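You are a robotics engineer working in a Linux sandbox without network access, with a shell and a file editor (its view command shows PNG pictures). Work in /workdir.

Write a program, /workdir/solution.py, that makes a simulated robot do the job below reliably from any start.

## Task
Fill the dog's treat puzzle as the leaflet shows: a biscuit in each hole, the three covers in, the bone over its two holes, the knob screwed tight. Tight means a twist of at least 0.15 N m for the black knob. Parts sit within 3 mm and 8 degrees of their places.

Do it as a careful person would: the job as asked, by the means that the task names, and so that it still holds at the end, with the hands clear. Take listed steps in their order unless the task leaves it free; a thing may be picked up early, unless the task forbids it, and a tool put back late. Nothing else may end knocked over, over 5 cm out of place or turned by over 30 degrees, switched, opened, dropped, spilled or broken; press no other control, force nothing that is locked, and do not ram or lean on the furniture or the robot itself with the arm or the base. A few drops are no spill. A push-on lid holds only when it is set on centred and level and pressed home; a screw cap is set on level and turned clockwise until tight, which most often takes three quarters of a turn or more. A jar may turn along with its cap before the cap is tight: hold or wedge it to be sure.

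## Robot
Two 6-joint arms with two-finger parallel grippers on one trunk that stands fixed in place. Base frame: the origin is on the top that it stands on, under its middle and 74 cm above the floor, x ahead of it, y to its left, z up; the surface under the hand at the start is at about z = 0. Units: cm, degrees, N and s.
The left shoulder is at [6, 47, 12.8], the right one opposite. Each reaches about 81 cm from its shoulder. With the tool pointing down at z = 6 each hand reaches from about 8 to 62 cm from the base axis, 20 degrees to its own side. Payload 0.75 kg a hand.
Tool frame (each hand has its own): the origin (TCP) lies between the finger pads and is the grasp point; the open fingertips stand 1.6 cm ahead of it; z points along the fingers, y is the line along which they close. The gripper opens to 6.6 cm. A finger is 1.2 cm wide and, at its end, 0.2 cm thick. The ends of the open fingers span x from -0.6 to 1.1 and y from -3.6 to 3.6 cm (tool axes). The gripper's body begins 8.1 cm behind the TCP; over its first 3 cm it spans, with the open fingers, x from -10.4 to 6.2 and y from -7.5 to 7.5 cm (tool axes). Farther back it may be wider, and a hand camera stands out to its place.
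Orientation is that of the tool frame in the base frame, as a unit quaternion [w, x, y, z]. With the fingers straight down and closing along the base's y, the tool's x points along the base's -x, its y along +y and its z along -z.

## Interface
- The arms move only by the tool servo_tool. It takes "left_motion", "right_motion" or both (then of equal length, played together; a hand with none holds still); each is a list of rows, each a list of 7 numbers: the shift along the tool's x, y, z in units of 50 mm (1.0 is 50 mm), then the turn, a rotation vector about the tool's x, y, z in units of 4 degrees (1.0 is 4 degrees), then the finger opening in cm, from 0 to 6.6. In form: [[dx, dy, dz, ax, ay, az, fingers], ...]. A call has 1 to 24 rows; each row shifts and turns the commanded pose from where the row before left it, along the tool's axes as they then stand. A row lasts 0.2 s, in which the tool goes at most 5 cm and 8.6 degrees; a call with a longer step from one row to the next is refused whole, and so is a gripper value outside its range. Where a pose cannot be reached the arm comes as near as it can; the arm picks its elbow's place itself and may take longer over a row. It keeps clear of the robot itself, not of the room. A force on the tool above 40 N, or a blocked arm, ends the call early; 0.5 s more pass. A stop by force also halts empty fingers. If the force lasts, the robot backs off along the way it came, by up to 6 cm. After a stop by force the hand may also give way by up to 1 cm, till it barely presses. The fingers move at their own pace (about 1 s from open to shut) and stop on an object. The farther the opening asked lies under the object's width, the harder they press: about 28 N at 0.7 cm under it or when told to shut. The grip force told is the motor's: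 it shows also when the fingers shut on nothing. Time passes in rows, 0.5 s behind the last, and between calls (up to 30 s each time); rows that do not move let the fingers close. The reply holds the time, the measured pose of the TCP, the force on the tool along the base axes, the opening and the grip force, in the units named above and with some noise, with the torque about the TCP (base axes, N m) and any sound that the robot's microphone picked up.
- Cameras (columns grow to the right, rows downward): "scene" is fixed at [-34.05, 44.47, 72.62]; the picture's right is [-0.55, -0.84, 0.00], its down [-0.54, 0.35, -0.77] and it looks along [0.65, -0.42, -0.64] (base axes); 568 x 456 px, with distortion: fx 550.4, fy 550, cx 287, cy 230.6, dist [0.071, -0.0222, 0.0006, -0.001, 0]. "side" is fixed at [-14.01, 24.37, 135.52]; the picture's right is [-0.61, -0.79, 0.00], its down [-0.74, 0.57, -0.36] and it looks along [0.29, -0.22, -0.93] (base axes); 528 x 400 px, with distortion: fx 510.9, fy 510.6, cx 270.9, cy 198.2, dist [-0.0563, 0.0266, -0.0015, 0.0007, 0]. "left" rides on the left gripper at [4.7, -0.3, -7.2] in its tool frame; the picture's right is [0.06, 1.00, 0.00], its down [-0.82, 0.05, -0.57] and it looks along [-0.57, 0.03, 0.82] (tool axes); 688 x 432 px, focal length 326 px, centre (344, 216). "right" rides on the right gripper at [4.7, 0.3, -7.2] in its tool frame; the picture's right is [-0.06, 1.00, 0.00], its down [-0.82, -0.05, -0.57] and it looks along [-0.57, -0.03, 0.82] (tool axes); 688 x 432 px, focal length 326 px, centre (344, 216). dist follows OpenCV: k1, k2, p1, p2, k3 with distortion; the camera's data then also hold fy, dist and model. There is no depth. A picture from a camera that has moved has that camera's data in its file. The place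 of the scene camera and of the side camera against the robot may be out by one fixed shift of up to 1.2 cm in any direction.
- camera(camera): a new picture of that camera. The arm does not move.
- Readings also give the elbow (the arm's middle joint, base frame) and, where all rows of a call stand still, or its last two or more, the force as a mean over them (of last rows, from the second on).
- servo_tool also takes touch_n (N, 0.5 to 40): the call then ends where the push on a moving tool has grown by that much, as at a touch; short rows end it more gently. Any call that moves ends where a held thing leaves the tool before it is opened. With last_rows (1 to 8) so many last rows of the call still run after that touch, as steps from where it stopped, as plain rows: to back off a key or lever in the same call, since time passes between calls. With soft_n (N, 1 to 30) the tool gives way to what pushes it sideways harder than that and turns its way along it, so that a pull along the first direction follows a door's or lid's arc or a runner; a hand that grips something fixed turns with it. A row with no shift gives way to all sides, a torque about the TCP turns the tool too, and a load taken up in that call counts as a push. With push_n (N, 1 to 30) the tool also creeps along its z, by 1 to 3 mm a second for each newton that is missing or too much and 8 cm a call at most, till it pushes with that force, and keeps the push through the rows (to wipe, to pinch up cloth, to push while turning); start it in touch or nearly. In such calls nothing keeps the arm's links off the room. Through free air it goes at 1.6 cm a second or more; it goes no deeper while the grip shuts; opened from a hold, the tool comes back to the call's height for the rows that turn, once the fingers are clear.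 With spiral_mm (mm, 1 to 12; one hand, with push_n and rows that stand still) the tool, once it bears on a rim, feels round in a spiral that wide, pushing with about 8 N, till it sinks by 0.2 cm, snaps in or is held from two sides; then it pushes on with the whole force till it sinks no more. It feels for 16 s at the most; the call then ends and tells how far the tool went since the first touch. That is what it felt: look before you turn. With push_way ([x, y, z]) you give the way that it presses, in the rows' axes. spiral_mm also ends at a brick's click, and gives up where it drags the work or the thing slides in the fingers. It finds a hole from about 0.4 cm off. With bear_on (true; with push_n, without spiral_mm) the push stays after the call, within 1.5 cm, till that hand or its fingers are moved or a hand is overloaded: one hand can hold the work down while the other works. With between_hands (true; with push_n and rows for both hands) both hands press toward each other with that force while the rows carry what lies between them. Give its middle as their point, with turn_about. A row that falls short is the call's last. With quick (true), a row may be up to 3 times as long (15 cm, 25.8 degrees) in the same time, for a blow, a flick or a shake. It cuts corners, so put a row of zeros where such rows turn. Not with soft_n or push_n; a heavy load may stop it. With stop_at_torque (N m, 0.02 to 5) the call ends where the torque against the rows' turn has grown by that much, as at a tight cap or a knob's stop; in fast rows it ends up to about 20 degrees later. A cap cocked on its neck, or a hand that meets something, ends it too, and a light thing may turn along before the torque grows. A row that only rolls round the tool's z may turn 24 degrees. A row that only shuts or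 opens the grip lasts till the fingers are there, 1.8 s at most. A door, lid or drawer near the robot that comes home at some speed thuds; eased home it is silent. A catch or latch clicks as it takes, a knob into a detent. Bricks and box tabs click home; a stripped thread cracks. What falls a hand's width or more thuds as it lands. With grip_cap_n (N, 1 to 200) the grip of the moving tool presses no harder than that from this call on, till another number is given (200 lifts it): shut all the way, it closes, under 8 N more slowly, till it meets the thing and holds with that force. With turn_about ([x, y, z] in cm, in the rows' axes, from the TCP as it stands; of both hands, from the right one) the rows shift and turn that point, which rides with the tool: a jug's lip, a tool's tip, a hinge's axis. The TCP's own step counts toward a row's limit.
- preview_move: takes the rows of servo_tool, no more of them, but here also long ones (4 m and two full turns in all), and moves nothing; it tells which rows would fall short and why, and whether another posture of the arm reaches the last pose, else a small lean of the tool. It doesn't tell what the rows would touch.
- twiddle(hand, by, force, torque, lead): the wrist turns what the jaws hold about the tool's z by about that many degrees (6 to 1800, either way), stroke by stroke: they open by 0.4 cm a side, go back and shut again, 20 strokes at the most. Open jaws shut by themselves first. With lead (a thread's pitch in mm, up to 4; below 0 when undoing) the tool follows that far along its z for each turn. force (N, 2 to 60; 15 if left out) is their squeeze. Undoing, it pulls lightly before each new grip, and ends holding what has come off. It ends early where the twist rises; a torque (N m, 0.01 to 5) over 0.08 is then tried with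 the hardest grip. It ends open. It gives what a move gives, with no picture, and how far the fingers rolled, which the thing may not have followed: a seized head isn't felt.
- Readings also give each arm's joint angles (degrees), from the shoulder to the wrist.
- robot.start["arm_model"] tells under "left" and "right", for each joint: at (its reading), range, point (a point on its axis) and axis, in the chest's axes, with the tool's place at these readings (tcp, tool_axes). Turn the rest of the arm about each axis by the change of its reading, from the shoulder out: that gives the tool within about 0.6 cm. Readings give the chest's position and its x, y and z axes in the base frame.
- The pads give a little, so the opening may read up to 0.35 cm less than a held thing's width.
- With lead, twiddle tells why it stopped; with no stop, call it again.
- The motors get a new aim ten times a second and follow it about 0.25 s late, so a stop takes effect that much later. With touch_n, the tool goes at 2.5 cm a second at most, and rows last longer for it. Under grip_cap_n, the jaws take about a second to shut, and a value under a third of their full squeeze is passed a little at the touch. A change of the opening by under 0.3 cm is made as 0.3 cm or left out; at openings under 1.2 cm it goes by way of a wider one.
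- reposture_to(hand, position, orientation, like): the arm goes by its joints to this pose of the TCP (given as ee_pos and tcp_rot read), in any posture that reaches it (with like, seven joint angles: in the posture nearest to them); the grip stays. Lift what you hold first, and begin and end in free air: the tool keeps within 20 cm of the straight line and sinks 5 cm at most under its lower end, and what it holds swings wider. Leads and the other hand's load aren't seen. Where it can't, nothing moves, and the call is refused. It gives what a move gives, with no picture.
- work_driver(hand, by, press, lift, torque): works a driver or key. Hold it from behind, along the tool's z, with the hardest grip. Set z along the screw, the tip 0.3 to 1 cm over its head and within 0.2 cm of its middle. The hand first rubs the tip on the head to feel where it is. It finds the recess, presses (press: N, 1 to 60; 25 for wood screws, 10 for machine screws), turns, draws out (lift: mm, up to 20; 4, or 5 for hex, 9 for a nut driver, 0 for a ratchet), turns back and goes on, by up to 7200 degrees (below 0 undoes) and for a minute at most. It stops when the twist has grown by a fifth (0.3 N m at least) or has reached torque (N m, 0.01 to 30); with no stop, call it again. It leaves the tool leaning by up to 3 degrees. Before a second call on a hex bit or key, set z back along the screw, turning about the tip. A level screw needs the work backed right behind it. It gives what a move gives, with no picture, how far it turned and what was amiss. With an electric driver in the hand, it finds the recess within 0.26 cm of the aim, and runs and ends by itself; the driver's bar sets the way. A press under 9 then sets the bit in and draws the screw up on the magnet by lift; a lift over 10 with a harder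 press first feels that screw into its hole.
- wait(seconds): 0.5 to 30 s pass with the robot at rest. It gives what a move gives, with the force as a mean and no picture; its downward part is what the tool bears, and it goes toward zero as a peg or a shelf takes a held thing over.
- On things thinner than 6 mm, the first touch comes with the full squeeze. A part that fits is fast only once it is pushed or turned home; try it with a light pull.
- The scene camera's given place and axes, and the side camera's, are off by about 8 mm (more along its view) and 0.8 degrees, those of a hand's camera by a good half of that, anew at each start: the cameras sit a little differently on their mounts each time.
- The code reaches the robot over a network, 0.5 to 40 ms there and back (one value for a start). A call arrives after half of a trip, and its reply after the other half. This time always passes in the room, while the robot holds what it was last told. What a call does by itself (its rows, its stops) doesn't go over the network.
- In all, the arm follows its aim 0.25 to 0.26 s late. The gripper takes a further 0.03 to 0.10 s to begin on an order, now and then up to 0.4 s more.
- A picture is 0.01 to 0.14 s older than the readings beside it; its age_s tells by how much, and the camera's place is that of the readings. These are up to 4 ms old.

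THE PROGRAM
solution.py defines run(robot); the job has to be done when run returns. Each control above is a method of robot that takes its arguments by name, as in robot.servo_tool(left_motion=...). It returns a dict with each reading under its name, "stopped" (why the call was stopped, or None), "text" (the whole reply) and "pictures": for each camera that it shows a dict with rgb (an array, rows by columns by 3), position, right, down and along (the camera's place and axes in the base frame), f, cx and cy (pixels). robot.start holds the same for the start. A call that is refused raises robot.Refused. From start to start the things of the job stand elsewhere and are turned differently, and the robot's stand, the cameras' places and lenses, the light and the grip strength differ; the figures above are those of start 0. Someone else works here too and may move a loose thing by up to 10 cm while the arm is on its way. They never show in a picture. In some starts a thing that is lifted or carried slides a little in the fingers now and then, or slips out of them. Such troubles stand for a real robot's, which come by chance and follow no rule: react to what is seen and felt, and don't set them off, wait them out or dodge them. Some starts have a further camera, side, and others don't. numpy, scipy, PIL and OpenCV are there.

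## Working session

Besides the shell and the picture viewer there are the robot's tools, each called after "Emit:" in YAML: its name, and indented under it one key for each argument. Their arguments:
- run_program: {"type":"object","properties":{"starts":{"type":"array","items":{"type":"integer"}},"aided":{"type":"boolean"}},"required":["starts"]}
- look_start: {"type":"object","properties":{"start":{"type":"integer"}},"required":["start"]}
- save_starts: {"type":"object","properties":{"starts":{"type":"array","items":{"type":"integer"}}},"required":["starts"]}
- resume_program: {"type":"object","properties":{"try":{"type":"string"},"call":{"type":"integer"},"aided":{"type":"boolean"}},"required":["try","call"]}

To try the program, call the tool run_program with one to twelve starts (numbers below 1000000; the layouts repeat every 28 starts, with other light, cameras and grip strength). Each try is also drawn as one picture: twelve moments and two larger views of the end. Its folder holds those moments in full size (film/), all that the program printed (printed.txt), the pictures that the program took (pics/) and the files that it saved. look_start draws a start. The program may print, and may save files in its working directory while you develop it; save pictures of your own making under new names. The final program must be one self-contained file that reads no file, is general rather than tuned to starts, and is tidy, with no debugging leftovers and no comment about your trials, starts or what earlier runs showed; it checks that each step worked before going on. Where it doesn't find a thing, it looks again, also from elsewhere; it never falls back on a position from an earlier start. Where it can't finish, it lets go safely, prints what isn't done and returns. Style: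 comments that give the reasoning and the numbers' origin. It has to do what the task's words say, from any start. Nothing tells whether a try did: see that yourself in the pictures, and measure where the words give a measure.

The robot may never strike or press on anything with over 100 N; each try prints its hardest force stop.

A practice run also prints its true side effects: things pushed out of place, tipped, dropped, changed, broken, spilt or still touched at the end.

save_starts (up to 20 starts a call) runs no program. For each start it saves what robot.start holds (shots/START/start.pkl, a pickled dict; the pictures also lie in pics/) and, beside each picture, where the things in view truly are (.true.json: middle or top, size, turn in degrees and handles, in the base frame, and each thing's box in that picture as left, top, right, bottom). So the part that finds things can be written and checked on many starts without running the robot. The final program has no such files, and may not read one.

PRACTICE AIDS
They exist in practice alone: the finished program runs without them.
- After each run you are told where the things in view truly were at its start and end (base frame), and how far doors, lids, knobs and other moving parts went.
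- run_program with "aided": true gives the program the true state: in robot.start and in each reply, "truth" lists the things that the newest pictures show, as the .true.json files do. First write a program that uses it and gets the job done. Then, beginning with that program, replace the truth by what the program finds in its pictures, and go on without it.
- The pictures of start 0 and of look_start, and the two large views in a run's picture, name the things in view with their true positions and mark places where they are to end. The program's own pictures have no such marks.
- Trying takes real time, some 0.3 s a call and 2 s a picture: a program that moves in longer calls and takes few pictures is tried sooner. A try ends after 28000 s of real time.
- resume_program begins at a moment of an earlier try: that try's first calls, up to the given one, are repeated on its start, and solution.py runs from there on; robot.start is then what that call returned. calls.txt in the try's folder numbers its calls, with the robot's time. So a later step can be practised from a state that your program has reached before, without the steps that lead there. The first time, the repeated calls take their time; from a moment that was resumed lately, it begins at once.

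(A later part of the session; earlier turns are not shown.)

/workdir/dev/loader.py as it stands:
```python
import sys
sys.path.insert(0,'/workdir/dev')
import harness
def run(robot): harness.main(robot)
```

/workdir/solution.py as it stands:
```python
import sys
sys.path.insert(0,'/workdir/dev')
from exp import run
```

```bash
cd /workdir; cp dev/loader.py solution.py; cd dev; cat src/60_scene.py
```

```text
# ---------------------------------------------------------------------------
# What is known of the table: where things lie, and what the hands must keep clear of.
# ---------------------------------------------------------------------------


class Thing:
    def __init__(self, kind, placed):
        self.kind, self.pose = kind, placed


def solids_of(things):
    return [corners for thing in things for corners in thing.kind.shape.corners_at(thing.pose)]


class Seat:
    """A part's place in the board's frame. rim: the height at which it first meets the board."""

    def __init__(self, kind, centre, height, rim, name):
        self.kind, self.local, self.rim, self.name = kind, upright(*centre, height), rim, name
        self.filled = False


def leaflet_steps():
    """The seats in the order of the leaflet."""
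    seats = [Seat(BISCUIT, centre, -HOLE_DEPTH, -RECESS_DEPTH, f"biscuit under the {kind.name}")
             for kind, (centre, _) in RECESSES.items()]
    seats += [Seat(BISCUIT, centre, -HOLE_DEPTH, 0, f"{which} biscuit under the bone")
              for which, centre in zip(("first", "second"), PLAIN_HOLES)]
    seats += [Seat(kind, centre, -RECESS_DEPTH, 0, kind.name) for kind, (centre, _) in RECESSES.items()]
    return seats + [Seat(BONE, STUD, 0, STUD_HEIGHT, "bone"), Seat(KNOB, STUD, BONE.height, STUD_HEIGHT, "knob")]


def rod(start, end, radius):
    """An eight-sided bar between two points, as a shape and its pose."""
    start, end = np.array(start, float), np.array(end, float)
    along = unit(end - start)
    across = unit(np.cross(along, (0.02, 1, 0.03)))
    octagon = circle(radius / np.cos(np.pi / 8), count=16)[1::2]
    shape = Shape().solid(None, octagon, [(0, 0), (0, norm(end - start))], 0)
    return shape, pose(np.c_[across, np.cross(along, across), along], start)


# The robot's trunk, which leans back, the columns under its shoulders, and the plates under those.
ROBOT_PARTS = [rod((0, 0, 0), (0, 0, 4.5), 6.0), rod((0, 0, 0), (0, 0, 9), 4.5), rod((0, 0, 8), (-18, 0, 48), 3.0)]
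ROBOT_PARTS += [rod((x, y, 0), (x, y, 17), 6.0) for x, y, _ in SHOULDER.values()]
FOOT_PLATES = [rod((x, y, 0), (x, y, 1.5), 10.0) for x, y, _ in SHOULDER.values()]

# Walls stand close beyond the table top. It is sure to cover the first area, which ends with the
# arms' feet, and is taken to go on towards the second only as far as it has been seen to.
SURE_AREA = np.array([[-6.0, -55.0], [70.0, 55.0]])
WIDEST_AREA = np.array([[-14.0, -80.0], [80.0, 80.0]])


def ground_grid(area, cell):
    return np.stack(np.meshgrid(*(np.arange(*ends, cell) for ends in area.T), indexing="ij"), -1)


def best_sighting(view, kind, fits, least_score, least_share):
    """The pose that most edges agree with, if they are enough of those in view and of all that face the camera."""
    best = max(fits, key=lambda fit: fit.count * fit.score, default=None)
    if best is None or best.score < least_score:
        return None
    facing = len(kind.shape.seen_from(carry(inv(best.pose), view.camera[:3, 3]))["point"])
    return best.pose if best.count > least_share * facing else None


def locate(view, kind, near, radius, any_yaw=False):
    """The pose of a part within radius of a known one; None if it is not there."""
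    turns = np.arange(0, kind.period, 10) - kind.period / 2 if any_yaw and kind.period else [0]
    depth, lean = (0.3, 1.0) if lean_of(near) < 1 else (0.7, 8.0)
    fits = []
    for start in match_poses(view, kind.shape, [near @ upright(0, 0, 0, turn) for turn in turns], radius)[:3]:
        ray = start[:3, 3] - view.camera[:3, 3]
        start = moved(start, ray * (near[2, 3] - start[2, 3]) / ray[2])
        fits.append(fit_shape(view, kind.shape, start, [1, 1, depth, lean, lean, 10 if kind.period else 0.1]))
    return best_sighting(view, kind, [fit for fit in fits if abs(fit.pose[2, 3] - near[2, 3]) < 0.4 + depth], 0.55, 0.35)


def locate_fallen(view, kind, place):
    """The pose of a part that lies any way up, with its middle about at the place; or None."""
    # Biscuit and bone are the same either way up; an overturned cover rests at 125 degrees.
    leans = (20, 45, 90) if kind in (BISCUIT, BONE) else (20, 45, 90, 125, 180)
    tips = [np.eye(3)] + [rot_z(way) @ rot_y(lean) @ rot_z(-way) for lean in leans for way in range(0, 360, 30)]
    turned = [tip @ rot_z(turn) for tip in tips for turn in range(0, kind.period or 1, 15)]
    eye = view.camera[:3, 3]
    middles = [place + (eye - place) * rise / (eye - place)[2] for rise in (0, 1.5)]
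    poses = [pose(rot, middle - rot[:, 2] * kind.height / 2) for rot in turned for middle in middles]
    fits = [fit_shape(view, kind.shape, start, [2, 2, 2, 25, 25, 25 if kind.period else 0.1], reaches=(10, 8, 6, 4, 2, 2))
            for start in match_poses(view, kind.shape, poses, 0.6 + 0.3 * kind.radius)[:30]]
    return best_sighting(view, kind, [fit for fit in fits if -0.6 < kind.lowest(fit.pose) < 7], 0.6, 0.45)


def biscuit_top(view, expected):
    """The pose of the top of a biscuit in its hole, from the six dots on it; None if they do not show."""
    grid = ground_grid(np.array([[-1.3, -1.3], [1.3, 1.3]]), 0.02)
    pixels = view.project(carry(expected, at_height(grid.reshape(-1, 2), BISCUIT.height))).reshape(grid.shape)
    dark = cv2.GaussianBlur(pick_pixels(view.maps["dark"], pixels), (0, 0), 2)
    # A dot is darker than all of a ring of 0.16 cm round it.
    contrast = dark - cv2.dilate(dark, cv2.circle(np.zeros((17, 17), np.uint8), (8, 8), 8, 1))
    peaks = (dark == cv2.dilate(dark, np.ones((11, 11)))) & (contrast > 0.03)
    lens = np.array([[view.focal, 0, view.centre[0]], [0, view.focal, view.centre[1]], [0, 0, 1]])
    for dots in map(np.array, itertools.combinations(pixels[peaks][np.argsort(-contrast[peaks])[:9]], 6)):
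        dots = dots[np.argsort(np.arctan2(*(dots - dots.mean(0)).T))]
        _, turns, shifts, misses = cv2.solvePnPGeneric(BISCUIT_DOTS, dots, lens, None, flags=cv2.SOLVEPNP_IPPE)
        if min(misses, default=1) < 0.4:  # a flat pattern fits in two poses
            return min((view.camera @ pose(cv2.Rodrigues(turn)[0], shift.ravel()) for turn, shift in zip(turns, shifts)),
                       key=lean_of)
    return None


class Scene:
    def __init__(self, arms):
        self.arms = arms
        self.board = self.leaflet = None
        self.leaflet_votes = 0
        self.doubt = 4.0  # how far the hands may be off, as long as they are not calibrated
        self.seats = leaflet_steps()
        self.loose = []
        self.fallen = set()  # kinds of which a part has left the fingers and not been found again
        self.area = SURE_AREA.copy()
        spots = ground_grid(SURE_AREA + ((-2, -10), (0, 10)), 2.0).reshape(-1, 2)
        reach = np.min([norm(spots - shoulder[:2], axis=1) for shoulder in SHOULDER.values()], 0)
        self.spots = at_height(spots[(reach > 11) & (reach < 68) & (norm(spots, axis=1) > 6)], 0.8)
        self.unseen = np.ones(len(self.spots), bool)

    def seated(self):
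        return [Thing(seat.kind, self.board @ seat.local) for seat in self.seats if seat.filled]

    def count(self, kind):
        return sum(thing.kind is kind for thing in self.loose + self.seated())

    def on_board(self, points):
        return (abs(carry(inv(self.board), points)[..., :2]) < BOARD_HALF).all(-1)

    def distrust(self, place, radius):
        """Marks the table round a place as having to be looked at again."""
        self.unseen |= norm(self.spots[:, :2] - place[:2], axis=1) < radius

    def tall_things(self, arm, with_other_arm=True):
        """All that stands higher than the parts, as (shape, pose), without this arm."""
        things = list(ROBOT_PARTS)
        if self.leaflet is not None:
            things.append((LEAFLET, self.leaflet @ LEAFLET_UPRIGHT))
        for other in self.arms:
            if with_other_arm and other is not arm:
                elbow, wrist, tool = arm_chain(other.side, other.q + other.offsets)
                things += [rod(SHOULDER[other.side], elbow, 5.0), rod(elbow, wrist, 5.0),
                           rod(*carry(tool, [(0, 0, 2), (0, 0, -24)]), 6.0),
                           rod(*carry(tool, [(-2, 0, -7), (-2, 0, -14)]), 9.0)]
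        return things

    def obstacles(self, arm, but=None, near_margin=0.1, with_other_arm=True):
        bodies = [(shape, placed, 1.0 + self.doubt) for shape, placed in self.tall_things(arm, with_other_arm)]
        bodies += [(shape, placed, near_margin) for shape, placed in FOOT_PLATES]
        if self.board is not None:
            bodies.append((BOARD, self.board, near_margin + self.doubt))
            bodies += [(thing.kind.shape, thing.pose, near_margin)
                       for thing in self.loose + self.seated() if but not in (thing, thing.kind)]
        return Obstacles(bodies, self.area)

    def clear_view(self, view, arm):
        """The view without what might be mistaken for a part: the leaflet's drawings, the robot."""
        things = self.tall_things(arm) + FOOT_PLATES
        return view.hiding([corners for shape, placed in things for corners in shape.corners_at(placed)])

    def board_view(self, view):
        """The view without the parts that cover marks of the board."""
        screens = []
        for thing in self.seated():
            shrink = np.diag([0.8, 0.8, 1, 1]) if thing.kind in RECESSES else np.eye(4)
            if thing.kind not in (BISCUIT, BONE):
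                screens += thing.kind.shape.corners_at(thing.pose @ shrink)
        return view.hiding(screens)

    def track_board(self, view):
        """Refits the board, which may have been slid. False if the view does not pin it down."""
        shapes = [BOARD]
        if any(thing.kind is BONE for thing in self.seated()):  # it hides two holes, and may swing round the stud
            shapes = [BOARD.joined(BONE.shape, upright(*STUD, 0, turn)) for turn in np.arange(-9, 9.1, 1.5)]
        expected, marks = upright(*self.board[:2, 3], BOARD_TOP, yaw_of(self.board)), self.board_view(view)
        spread = [0.5, 0.5, 0.12, 0.3, 0.3, 1.5]
        fit, shape = max(((fit_shape(marks, shape, expected, spread, reaches=(10, 6, 4, 2, 2)), shape) for shape in shapes),
                         key=lambda pair: pair[0].count)
        # With few marks in view the fit can catch on a neighbouring edge, so it is begun again from all round.
        starts = [expected] + [moved(fit.pose, shift) for shift in at_height(circle(0.17, count=6), 0)]
        fit = max([fit] + [fit_shape(marks, shape, expected, spread, start, (4, 3, 2, 2)) for start in starts],
                  key=lambda fit: fit.count)
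        if fit.score < 0.7:
            fit = find_board(view, [2, 2, 0.15, 0.3, 0.3, 5])
            if fit is None:
                return False
        if fit.count > 25:
            self.board = fit.pose
        variance = inv(fit.information[np.ix_([0, 1, 5], [0, 1, 5])] + 1e-6 * np.eye(3))
        return bool((np.sqrt(np.diag(variance)) < (0.06, 0.06, 0.5)).all())

    def survey(self, view, arm):
        """Enters the parts that a view shows on the table, and ticks off the area seen."""
        whole = self.clear_view(view, arm)
        view = whole.hiding(BOARD.corners_at(self.board))
        on_board = self.on_board(self.spots)
        pixels = view.project(self.spots + BOARD_TOP * np.outer(on_board, UP))[:, None] + circle(12, count=6)
        shown = np.where(on_board, *(pick_pixels(each.free, pixels).min(1) > 0.99 for each in (whole, view)))
        self.unseen &= ~(shown & (norm(self.spots - view.camera[:3, 3], axis=1) < 55))
        self._widen_area(view)
        view = view.hiding(solids_of(thing for thing in self.loose if lean_of(thing.pose) > 1))
        for kind in KINDS:
            for place in self._blobs(view, kind) if kind not in self.fallen else ():
                found = locate(view, kind, upright(*place[:2]), 0.5 + 0.4 * kind.radius, any_yaw=True)
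                if found is not None:
                    self.enter(kind, levelled(found))
                    if kind is not BISCUIT:  # a cover's handle might pass for a biscuit, the bone's hole for the knob
                        view = view.hiding(kind.shape.corners_at(found), 0)

    def suspects(self, view, arm, kind):
        """Places, on the table or on the board, with a part's colour that no known part accounts for."""
        known = [thing for thing in self.loose + self.seated() if thing.kind is kind or thing.kind in RECESSES]
        return self._blobs(self.clear_view(view, arm).hiding(solids_of(known), 4), kind)

    def _widen_area(self, view):
        grid = ground_grid(WIDEST_AREA, 1.0)
        ground = np.dstack([grid, np.zeros(grid.shape[:2])])
        green = pick_pixels(view.maps["table"] * view.free, view.project(ground)) > 0.95
        green &= norm(ground - view.camera[:3, 3], axis=2) < 2.5 * view.camera[2, 3]  # not at a grazing angle
        green = cv2.morphologyEx(green.astype(np.uint8), cv2.MORPH_OPEN, np.ones((7, 7))) > 0
        known = np.vstack([self.area, grid[green]])
        self.area = np.array([known.min(0), known.max(0)])

    def _blobs(self, view, kind):
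        """Places of the patches of the part's colour that are about its size, the best fitting first."""
        mask = ((view.maps[kind.colour] > 0.5) & (view.free > 0)).astype(np.uint8)
        _, _, stats, middles = cv2.connectedComponentsWithStats(cv2.morphologyEx(mask, cv2.MORPH_OPEN, np.ones((3, 3))))
        high, low = view.on_plane(middles[1:], BOARD_TOP + 0.8), view.on_plane(middles[1:], 0.8)
        places = np.where(self.on_board(high)[:, None], high, low)
        local = carry(inv(view.camera), places)
        sizes = stats[1:, cv2.CC_STAT_AREA] * (local[:, 2] / view.focal) ** 2 / kind.footprint
        inside = ((places[:, :2] > self.area[0]) & (places[:, :2] < self.area[1])).all(1)
        fitting = inside & (norm(local, axis=1) < 60) & (sizes > 0.15) & (sizes < 4)
        return places[fitting][np.argsort(abs(np.log(sizes[fitting])))]

    def enter(self, kind, placed):
        """Notes a part. There is one of each kind, but for the biscuits."""
        if kind in (BISCUIT, BONE) and placed[2, 2] < 0:
            placed = placed @ pose(rot_x(180), kind.height * UP)
        if lean_of(placed) < 3.5:  # less than this is the picture's error, as is a part deep in the table
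            placed = levelled(moved(placed, max(0, -0.25 - placed[2, 3]) * UP))
        for seat in self.seats:
            if seat.kind is kind is BISCUIT and lean_of(placed) < 20 and norm(step_between(self.board @ seat.local, placed)[:3]) < 0.8:
                seat.filled = True
                return
        for thing in self.loose:
            if thing.kind is kind and (kind is not BISCUIT or apart(thing.pose, placed) < 2.0):
                # Of the turns that look alike, the one that keeps a planned grip valid.
                turn = yaw_of(inv(placed) @ thing.pose)
                thing.pose = placed @ upright(0, 0, 0, turn - wrap(turn, kind.period) if kind.period else turn)
                return
        self.loose.append(Thing(kind, placed))

    def seat_miss(self, view, seat):
        """The fit of the seat's part, relative to where it should be."""
        kind = seat.kind
        shape = kind.shape.above(1.2 if kind is BISCUIT else 0.7) if seat.local[2, 3] < 0 else kind.shape
        expected = self.board @ (upright(*STUD, THREAD_START) if kind is KNOB else seat.local)
        if kind is BISCUIT:  # the rim of an empty hole could pass for its outline
            top = np.vstack([circle(radius, count=12) for radius in (0.2, 0.4, 0.6, 0.8)])
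            pixels = view.project(carry(expected, at_height(top, kind.height)))
            if np.median(pick_pixels(view.maps[kind.colour], pixels[None])) < 0.45:
                return Fit(np.eye(4))
        depth = 0.15 if kind in RECESSES else 0.5  # a recess's edge could pass for that of a nearer cover
        fit = fit_shape(view, shape, expected, [0.3, 0.3, depth, 6, 6, 5 if kind.period else 0.1])
        return Fit(inv(expected) @ fit.pose, fit.score, fit.count)

    def see_leaflet(self, view):
        """Adds a view's votes for where the leaflet stands. Each square cm of table that the sheet
        would hide counts for that pose if it looks pale, and twice against it if it looks green."""
        yaws, xs, ys = np.arange(-39, 40, 3), np.arange(30, 70), np.arange(-70, 70)  # in the leaflet's axes
        ground = at_height(ground_grid(SURE_AREA, 1.0).reshape(-1, 2), 0)
        weights = pick_pixels((view.maps["white"] - 2 * view.maps["table"]) * view.free, view.project(ground)[None])[0]
        telling = (abs(weights) > 0.2) & (ground[:, 0] > xs[0] - 6)
        votes = np.zeros((len(yaws), len(xs), len(ys)))
        for number, yaw in enumerate(yaws):
            feet, rays = ground[telling] @ rot_z(yaw), (view.camera[:3, 3] - ground[telling]) @ rot_z(yaw)
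            share = (xs[:, None] - feet[:, 0]) / (rays[:, 0] - rays[:, 2] * SHEET_BACK / SHEET_TOP)
            columns = np.round(feet[:, 1] + share * rays[:, 1] - ys[0])
            row, ray = np.nonzero((share > 0) & (share < 1) & (share * rays[:, 2] < SHEET_TOP)
                                  & (columns >= 0) & (columns < len(ys)))
            np.add.at(votes[number], (row, columns[row, ray].astype(int)), weights[telling][ray])
        self.leaflet_votes = self.leaflet_votes + convolve1d(votes, np.ones(SHEET_WIDTH + 1), mode="constant")
        if self.leaflet_votes.max() > 200:  # a plain view of it gives 300 to 700
            number, row, column = np.unravel_index(np.argmax(self.leaflet_votes), votes.shape)
            self.leaflet = upright(0, 0, 0, yaws[number]) @ upright(xs[row], ys[column])


class Obstacles:
    """Convex solids, each grown by its margin, the table, and the walls round the area."""

    def __init__(self, bodies, area):
        self.area, self.planes, boxes = area, [], []
        for shape, placed, margin in bodies:
            self.planes += shape.planes_at(placed, margin)
            boxes += [(corners.min(0) - margin - 2, corners.max(0) + margin + 2) for corners in shape.corners_at(placed)]
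        self.low, self.high = np.array(boxes).transpose(1, 0, 2)

    def room(self, points):
        """The least distance of the points from any solid, counted up to 2 cm."""
        near = ((points[:, None] > self.low) & (points[:, None] < self.high)).all(2)
        # The walls stand ahead and to the right, 2 to 3 cm beyond the table's edges.
        least = min(2.0, self.area[1, 0] + 1 - points[:, 0].max(), points[:, 1].min() - self.area[0, 1] + 1)
        for number in np.flatnonzero(near.any(0)):
            normals, limits = self.planes[number]
            least = min(least, (points[near[:, number]] @ normals.T - limits).max(1).min())
        return least
```

```bash
cd /workdir/dev; sed -n 1,330p src/80_job.py
```

```text
# ---------------------------------------------------------------------------
# The job.
# ---------------------------------------------------------------------------

# Views of the board for calibration: distance, turn and tilt of the hand.
CALIBRATION_VIEWS = ((24, 0, 0), (22, 50, 18), (22, -50, 18), (17, -20, -12), (15, 70, 0), (13, 0, 22), (12, -65, 0))
OUTLOOKS = ((-30, 22), (-65, 5), (0, 10), (-70, 25), (-45, -10))  # yaw and tilt of the left hand

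TIGHT = 0.15  # N m
ATTEMPTS = 12  # at each step, handing over and retaking included


def sits(seat, miss, least_score):
    """One picture tells the height poorly. But a cover that is caught on its rim leans by
    9 degrees, or is turned by more than the 2.6 degrees that its recess allows."""
    lean, turn = (15, 7) if seat.kind is BISCUIT else (5, 7) if seat.kind is BONE else (5, 4)
    return (miss.score > least_score and norm(miss.pose[:2, 3]) < 0.5 and miss.pose[2, 3] < 1.0
            and lean_of(miss.pose) < lean and abs(yaw_of(miss.pose)) < turn)


class Job:
    def __init__(self, robot):
        self.arms = [Arm(robot, side) for side in SHOULDER]
        self.scene = Scene(self.arms)
        self.holder = self.held = self.hold = None  # an arm, the part in its hand, and its pose in the tool frame
        self.lost = None  # a kind of part and the place at which it left the fingers
        self.calibrations = 0
        self.calibrated = self.tight = self.inspected = False

    # ----- getting about -----

    def go(self, arm, goal, rest=0):
        arm.bend_elbow()
        load = carry(self.hold, self.held.kind.shape.corners()[::3]) if arm is self.holder else None
        points = hand_points(max(arm.opening, arm.gap), load)
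        legs = plan_way(arm, goal, points, self.scene.obstacles(arm, near_margin=0.8))
        for leg in legs:
            arm.follow(leg, rest if leg is legs[-1] else 0)

    def park(self, arm):
        """Out of the other arm's way, over the hand's own end of the table."""
        goal = hand_pose(SHOULDER[arm.side] * (1, 0.94, 0) + (32, 0, 18), 0)
        if apart(arm.tool, goal) > 4:
            self.go(arm, goal)

    def travel(self, arm, goal, rest=1):
        for other in self.arms:
            if other is not arm:
                self.park(other)
        self.go(arm, goal, rest)

    def look_from(self, arm, tool):
        """A picture from a pose, or None if the arm does not get there."""
        if arm is not self.holder:
            arm.opening = OPEN
        try:
            self.travel(arm, tool, rest=2)
        except Setback:
            if self.holder is not None:
                raise
            return None
        return arm.look()

    def look_at(self, target, distance, turn=0.0, tilt=0.0, arm=None):
        arm = arm or next(arm for arm in self.arms if arm.side == nearest_side(target))
        tool = viewpoint(arm, target, distance, self.scene.obstacles(arm, with_other_arm=False), turn, tilt)
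        return None if tool is None else self.look_from(arm, tool)

    # ----- getting to know the arms and the table -----

    def calibrate(self):
        scene, calibration, shots = self.scene, Calibration(self.arms), []
        self.calibrations += 1

        def use(shot):
            if shot is None:
                return
            shots.append(shot)
            calibration.add_fingers(shot)
            view = shot.view()
            scene.see_leaflet(view)
            fit = find_board(view, [3, 3, 2, 5, 5, 5])
            if fit is not None:
                calibration.add_board(shot, view, fit)
                scene.board = calibration.solve()

        for arm in self.arms:
            self.park(arm)
        for arm in self.arms[::1 if self.calibrations % 2 else -1]:
            # First a look across the table from well back, for the leaflet and the board.
            sign = np.sign(SHOULDER[arm.side][1])
            for yaw, tilt in OUTLOOKS:
                use(self.look_from(arm, hand_pose((26, 20 * sign, 26), yaw * sign, tilt)))
                if calibration.boards and scene.leaflet is not None:
                    break
            if not calibration.boards:
                raise Setback("the board is not to be seen")
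            for distance, turn, tilt in CALIBRATION_VIEWS:
                use(self.look_at(scene.board[:3, 3], distance, turn, tilt, arm))
            arm.fingers(2.5)
            calibration.add_fingers(arm.look())
        scene.board = calibration.solve()
        if not calibration.is_complete():
            raise Setback("an arm has not seen enough of the board and of its fingers")
        if not calibration.agrees() and self.calibrations < 3:
            raise Setback("the pictures of the board do not agree")
        self.calibrated, scene.doubt, scene.leaflet_votes = True, 0.0, 0
        views = [shot.view() for shot in shots]
        for view in views:
            scene.see_leaflet(view)
        for shot, view in zip(shots, views):
            scene.survey(view, shot.arm)

    def see_board(self, arm):
        """Finds the board again after it was not where it was expected."""
        for distance, turn in ((22, 0), (30, 45), (30, -45)):
            shot = self.look_at(self.scene.board[:3, 3], distance, turn, arm=arm)
            if shot is not None and self.scene.track_board(self.without_load(shot)):
                return
        raise Setback("the board is not to be seen")

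    def search(self, kind, near, rounds=3):
        """Looks over the table, from near outwards, until one more part of the kind shows.
        The first round looks for parts that stand as they should, unless one is known to have fallen."""
        scene = self.scene
        known = scene.count(kind)
        for number, turn in enumerate((0, 60, -60)[:rounds]):
            if number:
                scene.unseen[:] = True
            examined = []
            while scene.unseen.any():
                spots = scene.spots[scene.unseen]
                first = spots[np.argmin(norm(spots[:, :2] - near[:2], axis=1))]
                scene.unseen &= norm(scene.spots - first, axis=1) > 5
                shot = self.look_at(spots[norm(spots - first, axis=1) < 16].mean(0), 26, turn)
                if shot is None:
                    continue
                view = shot.view()
                scene.track_board(view)
                scene.survey(view, shot.arm)
                for place in scene.suspects(view, shot.arm, kind) if number or kind in scene.fallen else ():
                    if scene.count(kind) == known and all(norm(place - old) > 2 for old in examined):
                        examined.append(place)
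                        self.examine(kind, place, turn)
                if scene.count(kind) > known:
                    return True
        return False

    def examine(self, kind, place, turn):
        """A close look at what may be a fallen part, which may even have fallen into a seat."""
        scene, shot = self.scene, self.look_at(place, 12, turn)
        if shot is None:
            return
        view = shot.view()
        scene.track_board(view)
        for seat in scene.seats:
            near = norm((scene.board @ seat.local)[:2, 3] - place[:2]) < 3
            if seat.kind is kind and near and not seat.filled and sits(seat, scene.seat_miss(view, seat), 0.6):
                seat.filled = True
                scene.fallen.discard(kind)
                return
        for patch in scene.suspects(view, shot.arm, kind):
            found = locate_fallen(view, kind, patch) if norm((patch - place)[:2]) < 2 + kind.radius else None
            if found is not None:
                scene.enter(kind, found)
                scene.fallen.discard(kind)
                return

    def lose(self, kind, place):
        self.lost = kind, place
        self.scene.fallen.add(kind)

    # ----- taking a part -----

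    def sight(self, arm, thing, radius):
        """Measures a part's place afresh. Raises a setback if it has gone or been moved."""
        scene, view = self.scene, arm.look().view()
        found = locate(view, thing.kind, thing.pose, radius, any_yaw=radius > 1)
        if found is None:
            scene.loose.remove(thing)
            scene.distrust(thing.pose[:3, 3], 16)
            if lean_of(thing.pose) > 1 or scene.on_board(thing.pose[:3, 3]):
                self.lose(thing.kind, thing.pose[:3, 3])
        if found is None or radius > 1:
            scene.survey(view, arm)
        if found is None:
            raise Setback(f"the {thing.kind.name} is not where it was")
        scene.enter(thing.kind, found)

    def take(self, arm, thing, grip):
        kind, scene = thing.kind, self.scene
        arm.opening = OPEN
        self.travel(arm, hover(arm, thing.pose @ grip, CARRY_HEIGHT + 1 - kind.tips, along_fingers=True))
        self.sight(arm, thing, 2.0)
        opening = kind.width + 2 * SIDE_ROOM
        if strain(arm, thing.pose @ grip, 1.5, hand_points(opening), scene.obstacles(arm, but=thing), 0) == np.inf:
            raise Setback(f"there is no room to grip the {kind.name} this way")
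        arm.opening = opening
        above = carry(thing.pose, kind.shape.corners())[:, 2].max() - carry(thing.pose @ grip, PAD)[2]
        arm.straight(hover(arm, thing.pose @ grip, above + 1.9, along_fingers=True), rest=1)
        self.sight(arm, thing, 0.8)
        pads, up = carry(thing.pose @ grip, PAD), way_up(arm, thing.pose @ grip)
        arm.settle(pads + 0.5 * up, 0.15, 0.3, PAD, tries=2)
        if not arm.settle(pads, 0.08, 0.1, PAD) and norm(pads - carry(arm.tool, PAD)) > 0.25:
            raise Setback(f"the fingers did not get round the {kind.name}")
        arm.fingers(0, kind.squeeze)
        self.holder, self.held, self.hold = arm, thing, inv(arm.tool) @ thing.pose
        scene.loose.remove(thing)
        self.check_grip()
        arm.shift_to(arm.tool[:3, 3] + 1.4 * up)
        arm.straight(hover(arm, arm.tool, max(CARRY_HEIGHT - 0.7 - kind.lowest(thing.pose), 3)))
        self.check_grip()

    def gripping(self):
        """The pads give by up to 0.35 cm."""
        return -0.55 < self.holder.gap - self.held.kind.width < 0.25

    def check_grip(self):
        if not self.gripping():
            raise Setback(f"the {self.held.kind.name} is not in the fingers")

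    # ----- setting it down -----

    def without_load(self, shot):
        view = shot.view()
        return view if self.held is None else view.hiding(self.held.kind.shape.corners_at(shot.tool() @ self.hold), 6)

    def measure_hold(self, shot):
        """Finds how the part now sits in the fingers. It may slide and pivot between the pads,
        but they keep its axis in the plane midway between them."""
        kind, tool, view = self.held.kind, shot.tool(), shot.view()
        gripped = carry(self.hold, (kind.tips + 0.4) * UP)
        square = rot_from_vector(np.degrees(np.cross(self.hold[:3, 2], self.hold[:3, 2] * (1, 0, 1))))
        hold = moved(pivoted(self.hold, square, gripped), (0, -gripped[1], 0))
        spread = [0.5, 0.04, 0.5, 0.7, 6, 6 if kind in RECESSES and kind.period else 1.5]

        def slid(angle, across, out):
            return tool @ moved(pivoted(hold, rot_y(angle), gripped), (across, 0, out))

        def merit(fit):
            """Of two fits that are about as good, the one that has pivoted less is the likelier."""
            return fit.count * fit.score * (1 - 0.01 * min(norm(step_between(tool @ hold, fit.pose)[3:]), 10))

        # The two edges of a bevel are easily taken for each other, so the fit is begun many times.
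        starts = itertools.product((0, 8, -8), (0, 0.15, -0.15, 0.3, -0.3), (0, 0.3, -0.3))
        fits = [fit_shape(view, kind.shape, tool @ hold, spread, slid(*start), (4, 2, 2), tool[:3, :3]) for start in starts]
        if max(fits, key=merit).score < 0.7:
            poses = [slid(angle, 0, out) for angle in range(-60, 61, 12) for out in (0, 0.5)]
            for start in match_poses(view, kind.shape, poses, 1.2)[:8]:
                aside = carry(inv(tool) @ start, (kind.tips + 0.4) * UP)[1]
                fits.append(fit_shape(view, kind.shape, moved(start, -aside * tool[:3, 1]), spread, axes=tool[:3, :3]))
        best = max(fits, key=merit)
        if best.score < 0.5:
            return False
        self.hold = inv(tool) @ best.pose
        return True

    def look_with_load(self, arm):
        """Measures the held part and the board in one picture. False if the board was not found."""
        shot = arm.look()
        self.check_grip()
        if not self.measure_hold(shot):
            raise Setback(f"the {self.held.kind.name} cannot be made out in the fingers")
        return self.scene.track_board(self.without_load(shot))

    def over_seat(self, seat, turn, height):
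        return self.scene.board @ upright(*seat.local[:2, 3], height, turn)

    def line_up(self, arm, seat, turn):
        """Brings the part to just over its seat, level and turned to fit."""
        wanted = functools.partial(self.over_seat, seat, turn)
        for _ in range(4):
            goal = wanted(0)
            above = hover(arm, goal @ inv(self.hold), CARRY_HEIGHT + 0.5 - BOARD_TOP)
            self.travel(arm, above, rest=2)
            if not self.look_with_load(arm):  # the board has been moved, or the part hides too much of it
                self.see_board(arm)
                self.travel(arm, above)
            if apart(goal, wanted(0)) < 1.0:
                break
        else:
            raise Setback("the board keeps moving")
        height = max(seat.rim, 0) + 0.7
        arm.straight(wanted(height + 0.6) @ inv(self.hold))
        for _ in range(5):
            arm.settle(wanted(height)[:3, 3], 0.1, 0.2, self.hold[:3, 3], tries=3)
            self.look_with_load(arm)
            miss = step_between(wanted(height), arm.tool @ self.hold)
            if norm(miss[3:5]) > 1.5 or (abs(miss[5]) > 1.0 and seat.kind.period):
                arm.straight(wanted(height + 0.4) @ inv(self.hold))
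            elif norm(miss[:2]) < 0.25:
                return
        raise Setback(f"the {seat.kind.name} could not be lined up")

    def lower(self, arm, point, place, circles=()):
        """Takes a point of the tool or its load straight down to a place. False if it stays caught on something.

        Friction in the joints reads as up to 5 N on the way down, and the arm gives 1.4 N for
        each mm, so short steps keep a touch under the 8 N at which a cover pivots in the fingers.
        A part that is caught is led round circles, and slides in when it is pushed the right way.
        From 0.45 cm down its seat guides it, and to steer against that would shove the board.
        """
        circles, limit = list(circles), max(6.5, arm.force[2] + 2.5)
        guided = carry(arm.tool, point)[2] - 0.45
        for _ in range(30):
            at, caught = carry(arm.tool, point), arm.force[2] > limit
            short = (place - at) * (UP if at[2] < guided else 1)
            if short[2] > (-0.3 if caught else -0.15):
                return True
            if caught and not circles:
                break
            goal = arm.tool[:3, 3] + (*short[:2], -0.05 if caught else max(short[2], -0.35))
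            arm.shift_to(*(goal + at_height(circle(circles.pop(0), count=8), 0) if caught else ()), goal)
        return False

    def way_in(self, seat):
        """Pairs of heights: the part is centred exactly at the first and then lowered to the second."""
        if seat.kind is BISCUIT:  # the fingertips stay out of the hole, so it drops the rest of the way
            tips = carry(inv(self.hold), np.vstack(both_fingers(FINGER_HULL, BISCUIT.width)))[:, 2].min()
            return [(seat.rim + 0.2, seat.rim - tips + 0.25)]
        if seat.kind is BONE:  # the stud widens into a sleeve 1.5 cm over the board
            return [(seat.rim + 0.2, seat.rim - 0.6), (1.7, -0.05)]
        return [(seat.rim + 0.2, (THREAD_START if seat.kind is KNOB else seat.local[2, 3]) - 0.05)]

    def insert(self, arm, seat, turn):
        wanted = functools.partial(self.over_seat, seat, turn)
        for over, down in self.way_in(seat):
            arm.settle(wanted(over)[:3, 3], 0.1 if seat.kind is BISCUIT else 0.06, 0.12, self.hold[:3, 3], tries=8)
            if not self.lower(arm, self.hold[:3, 3], wanted(down)[:3, 3], circles=(0.2, 0.3, 0.45)):
                return False
```

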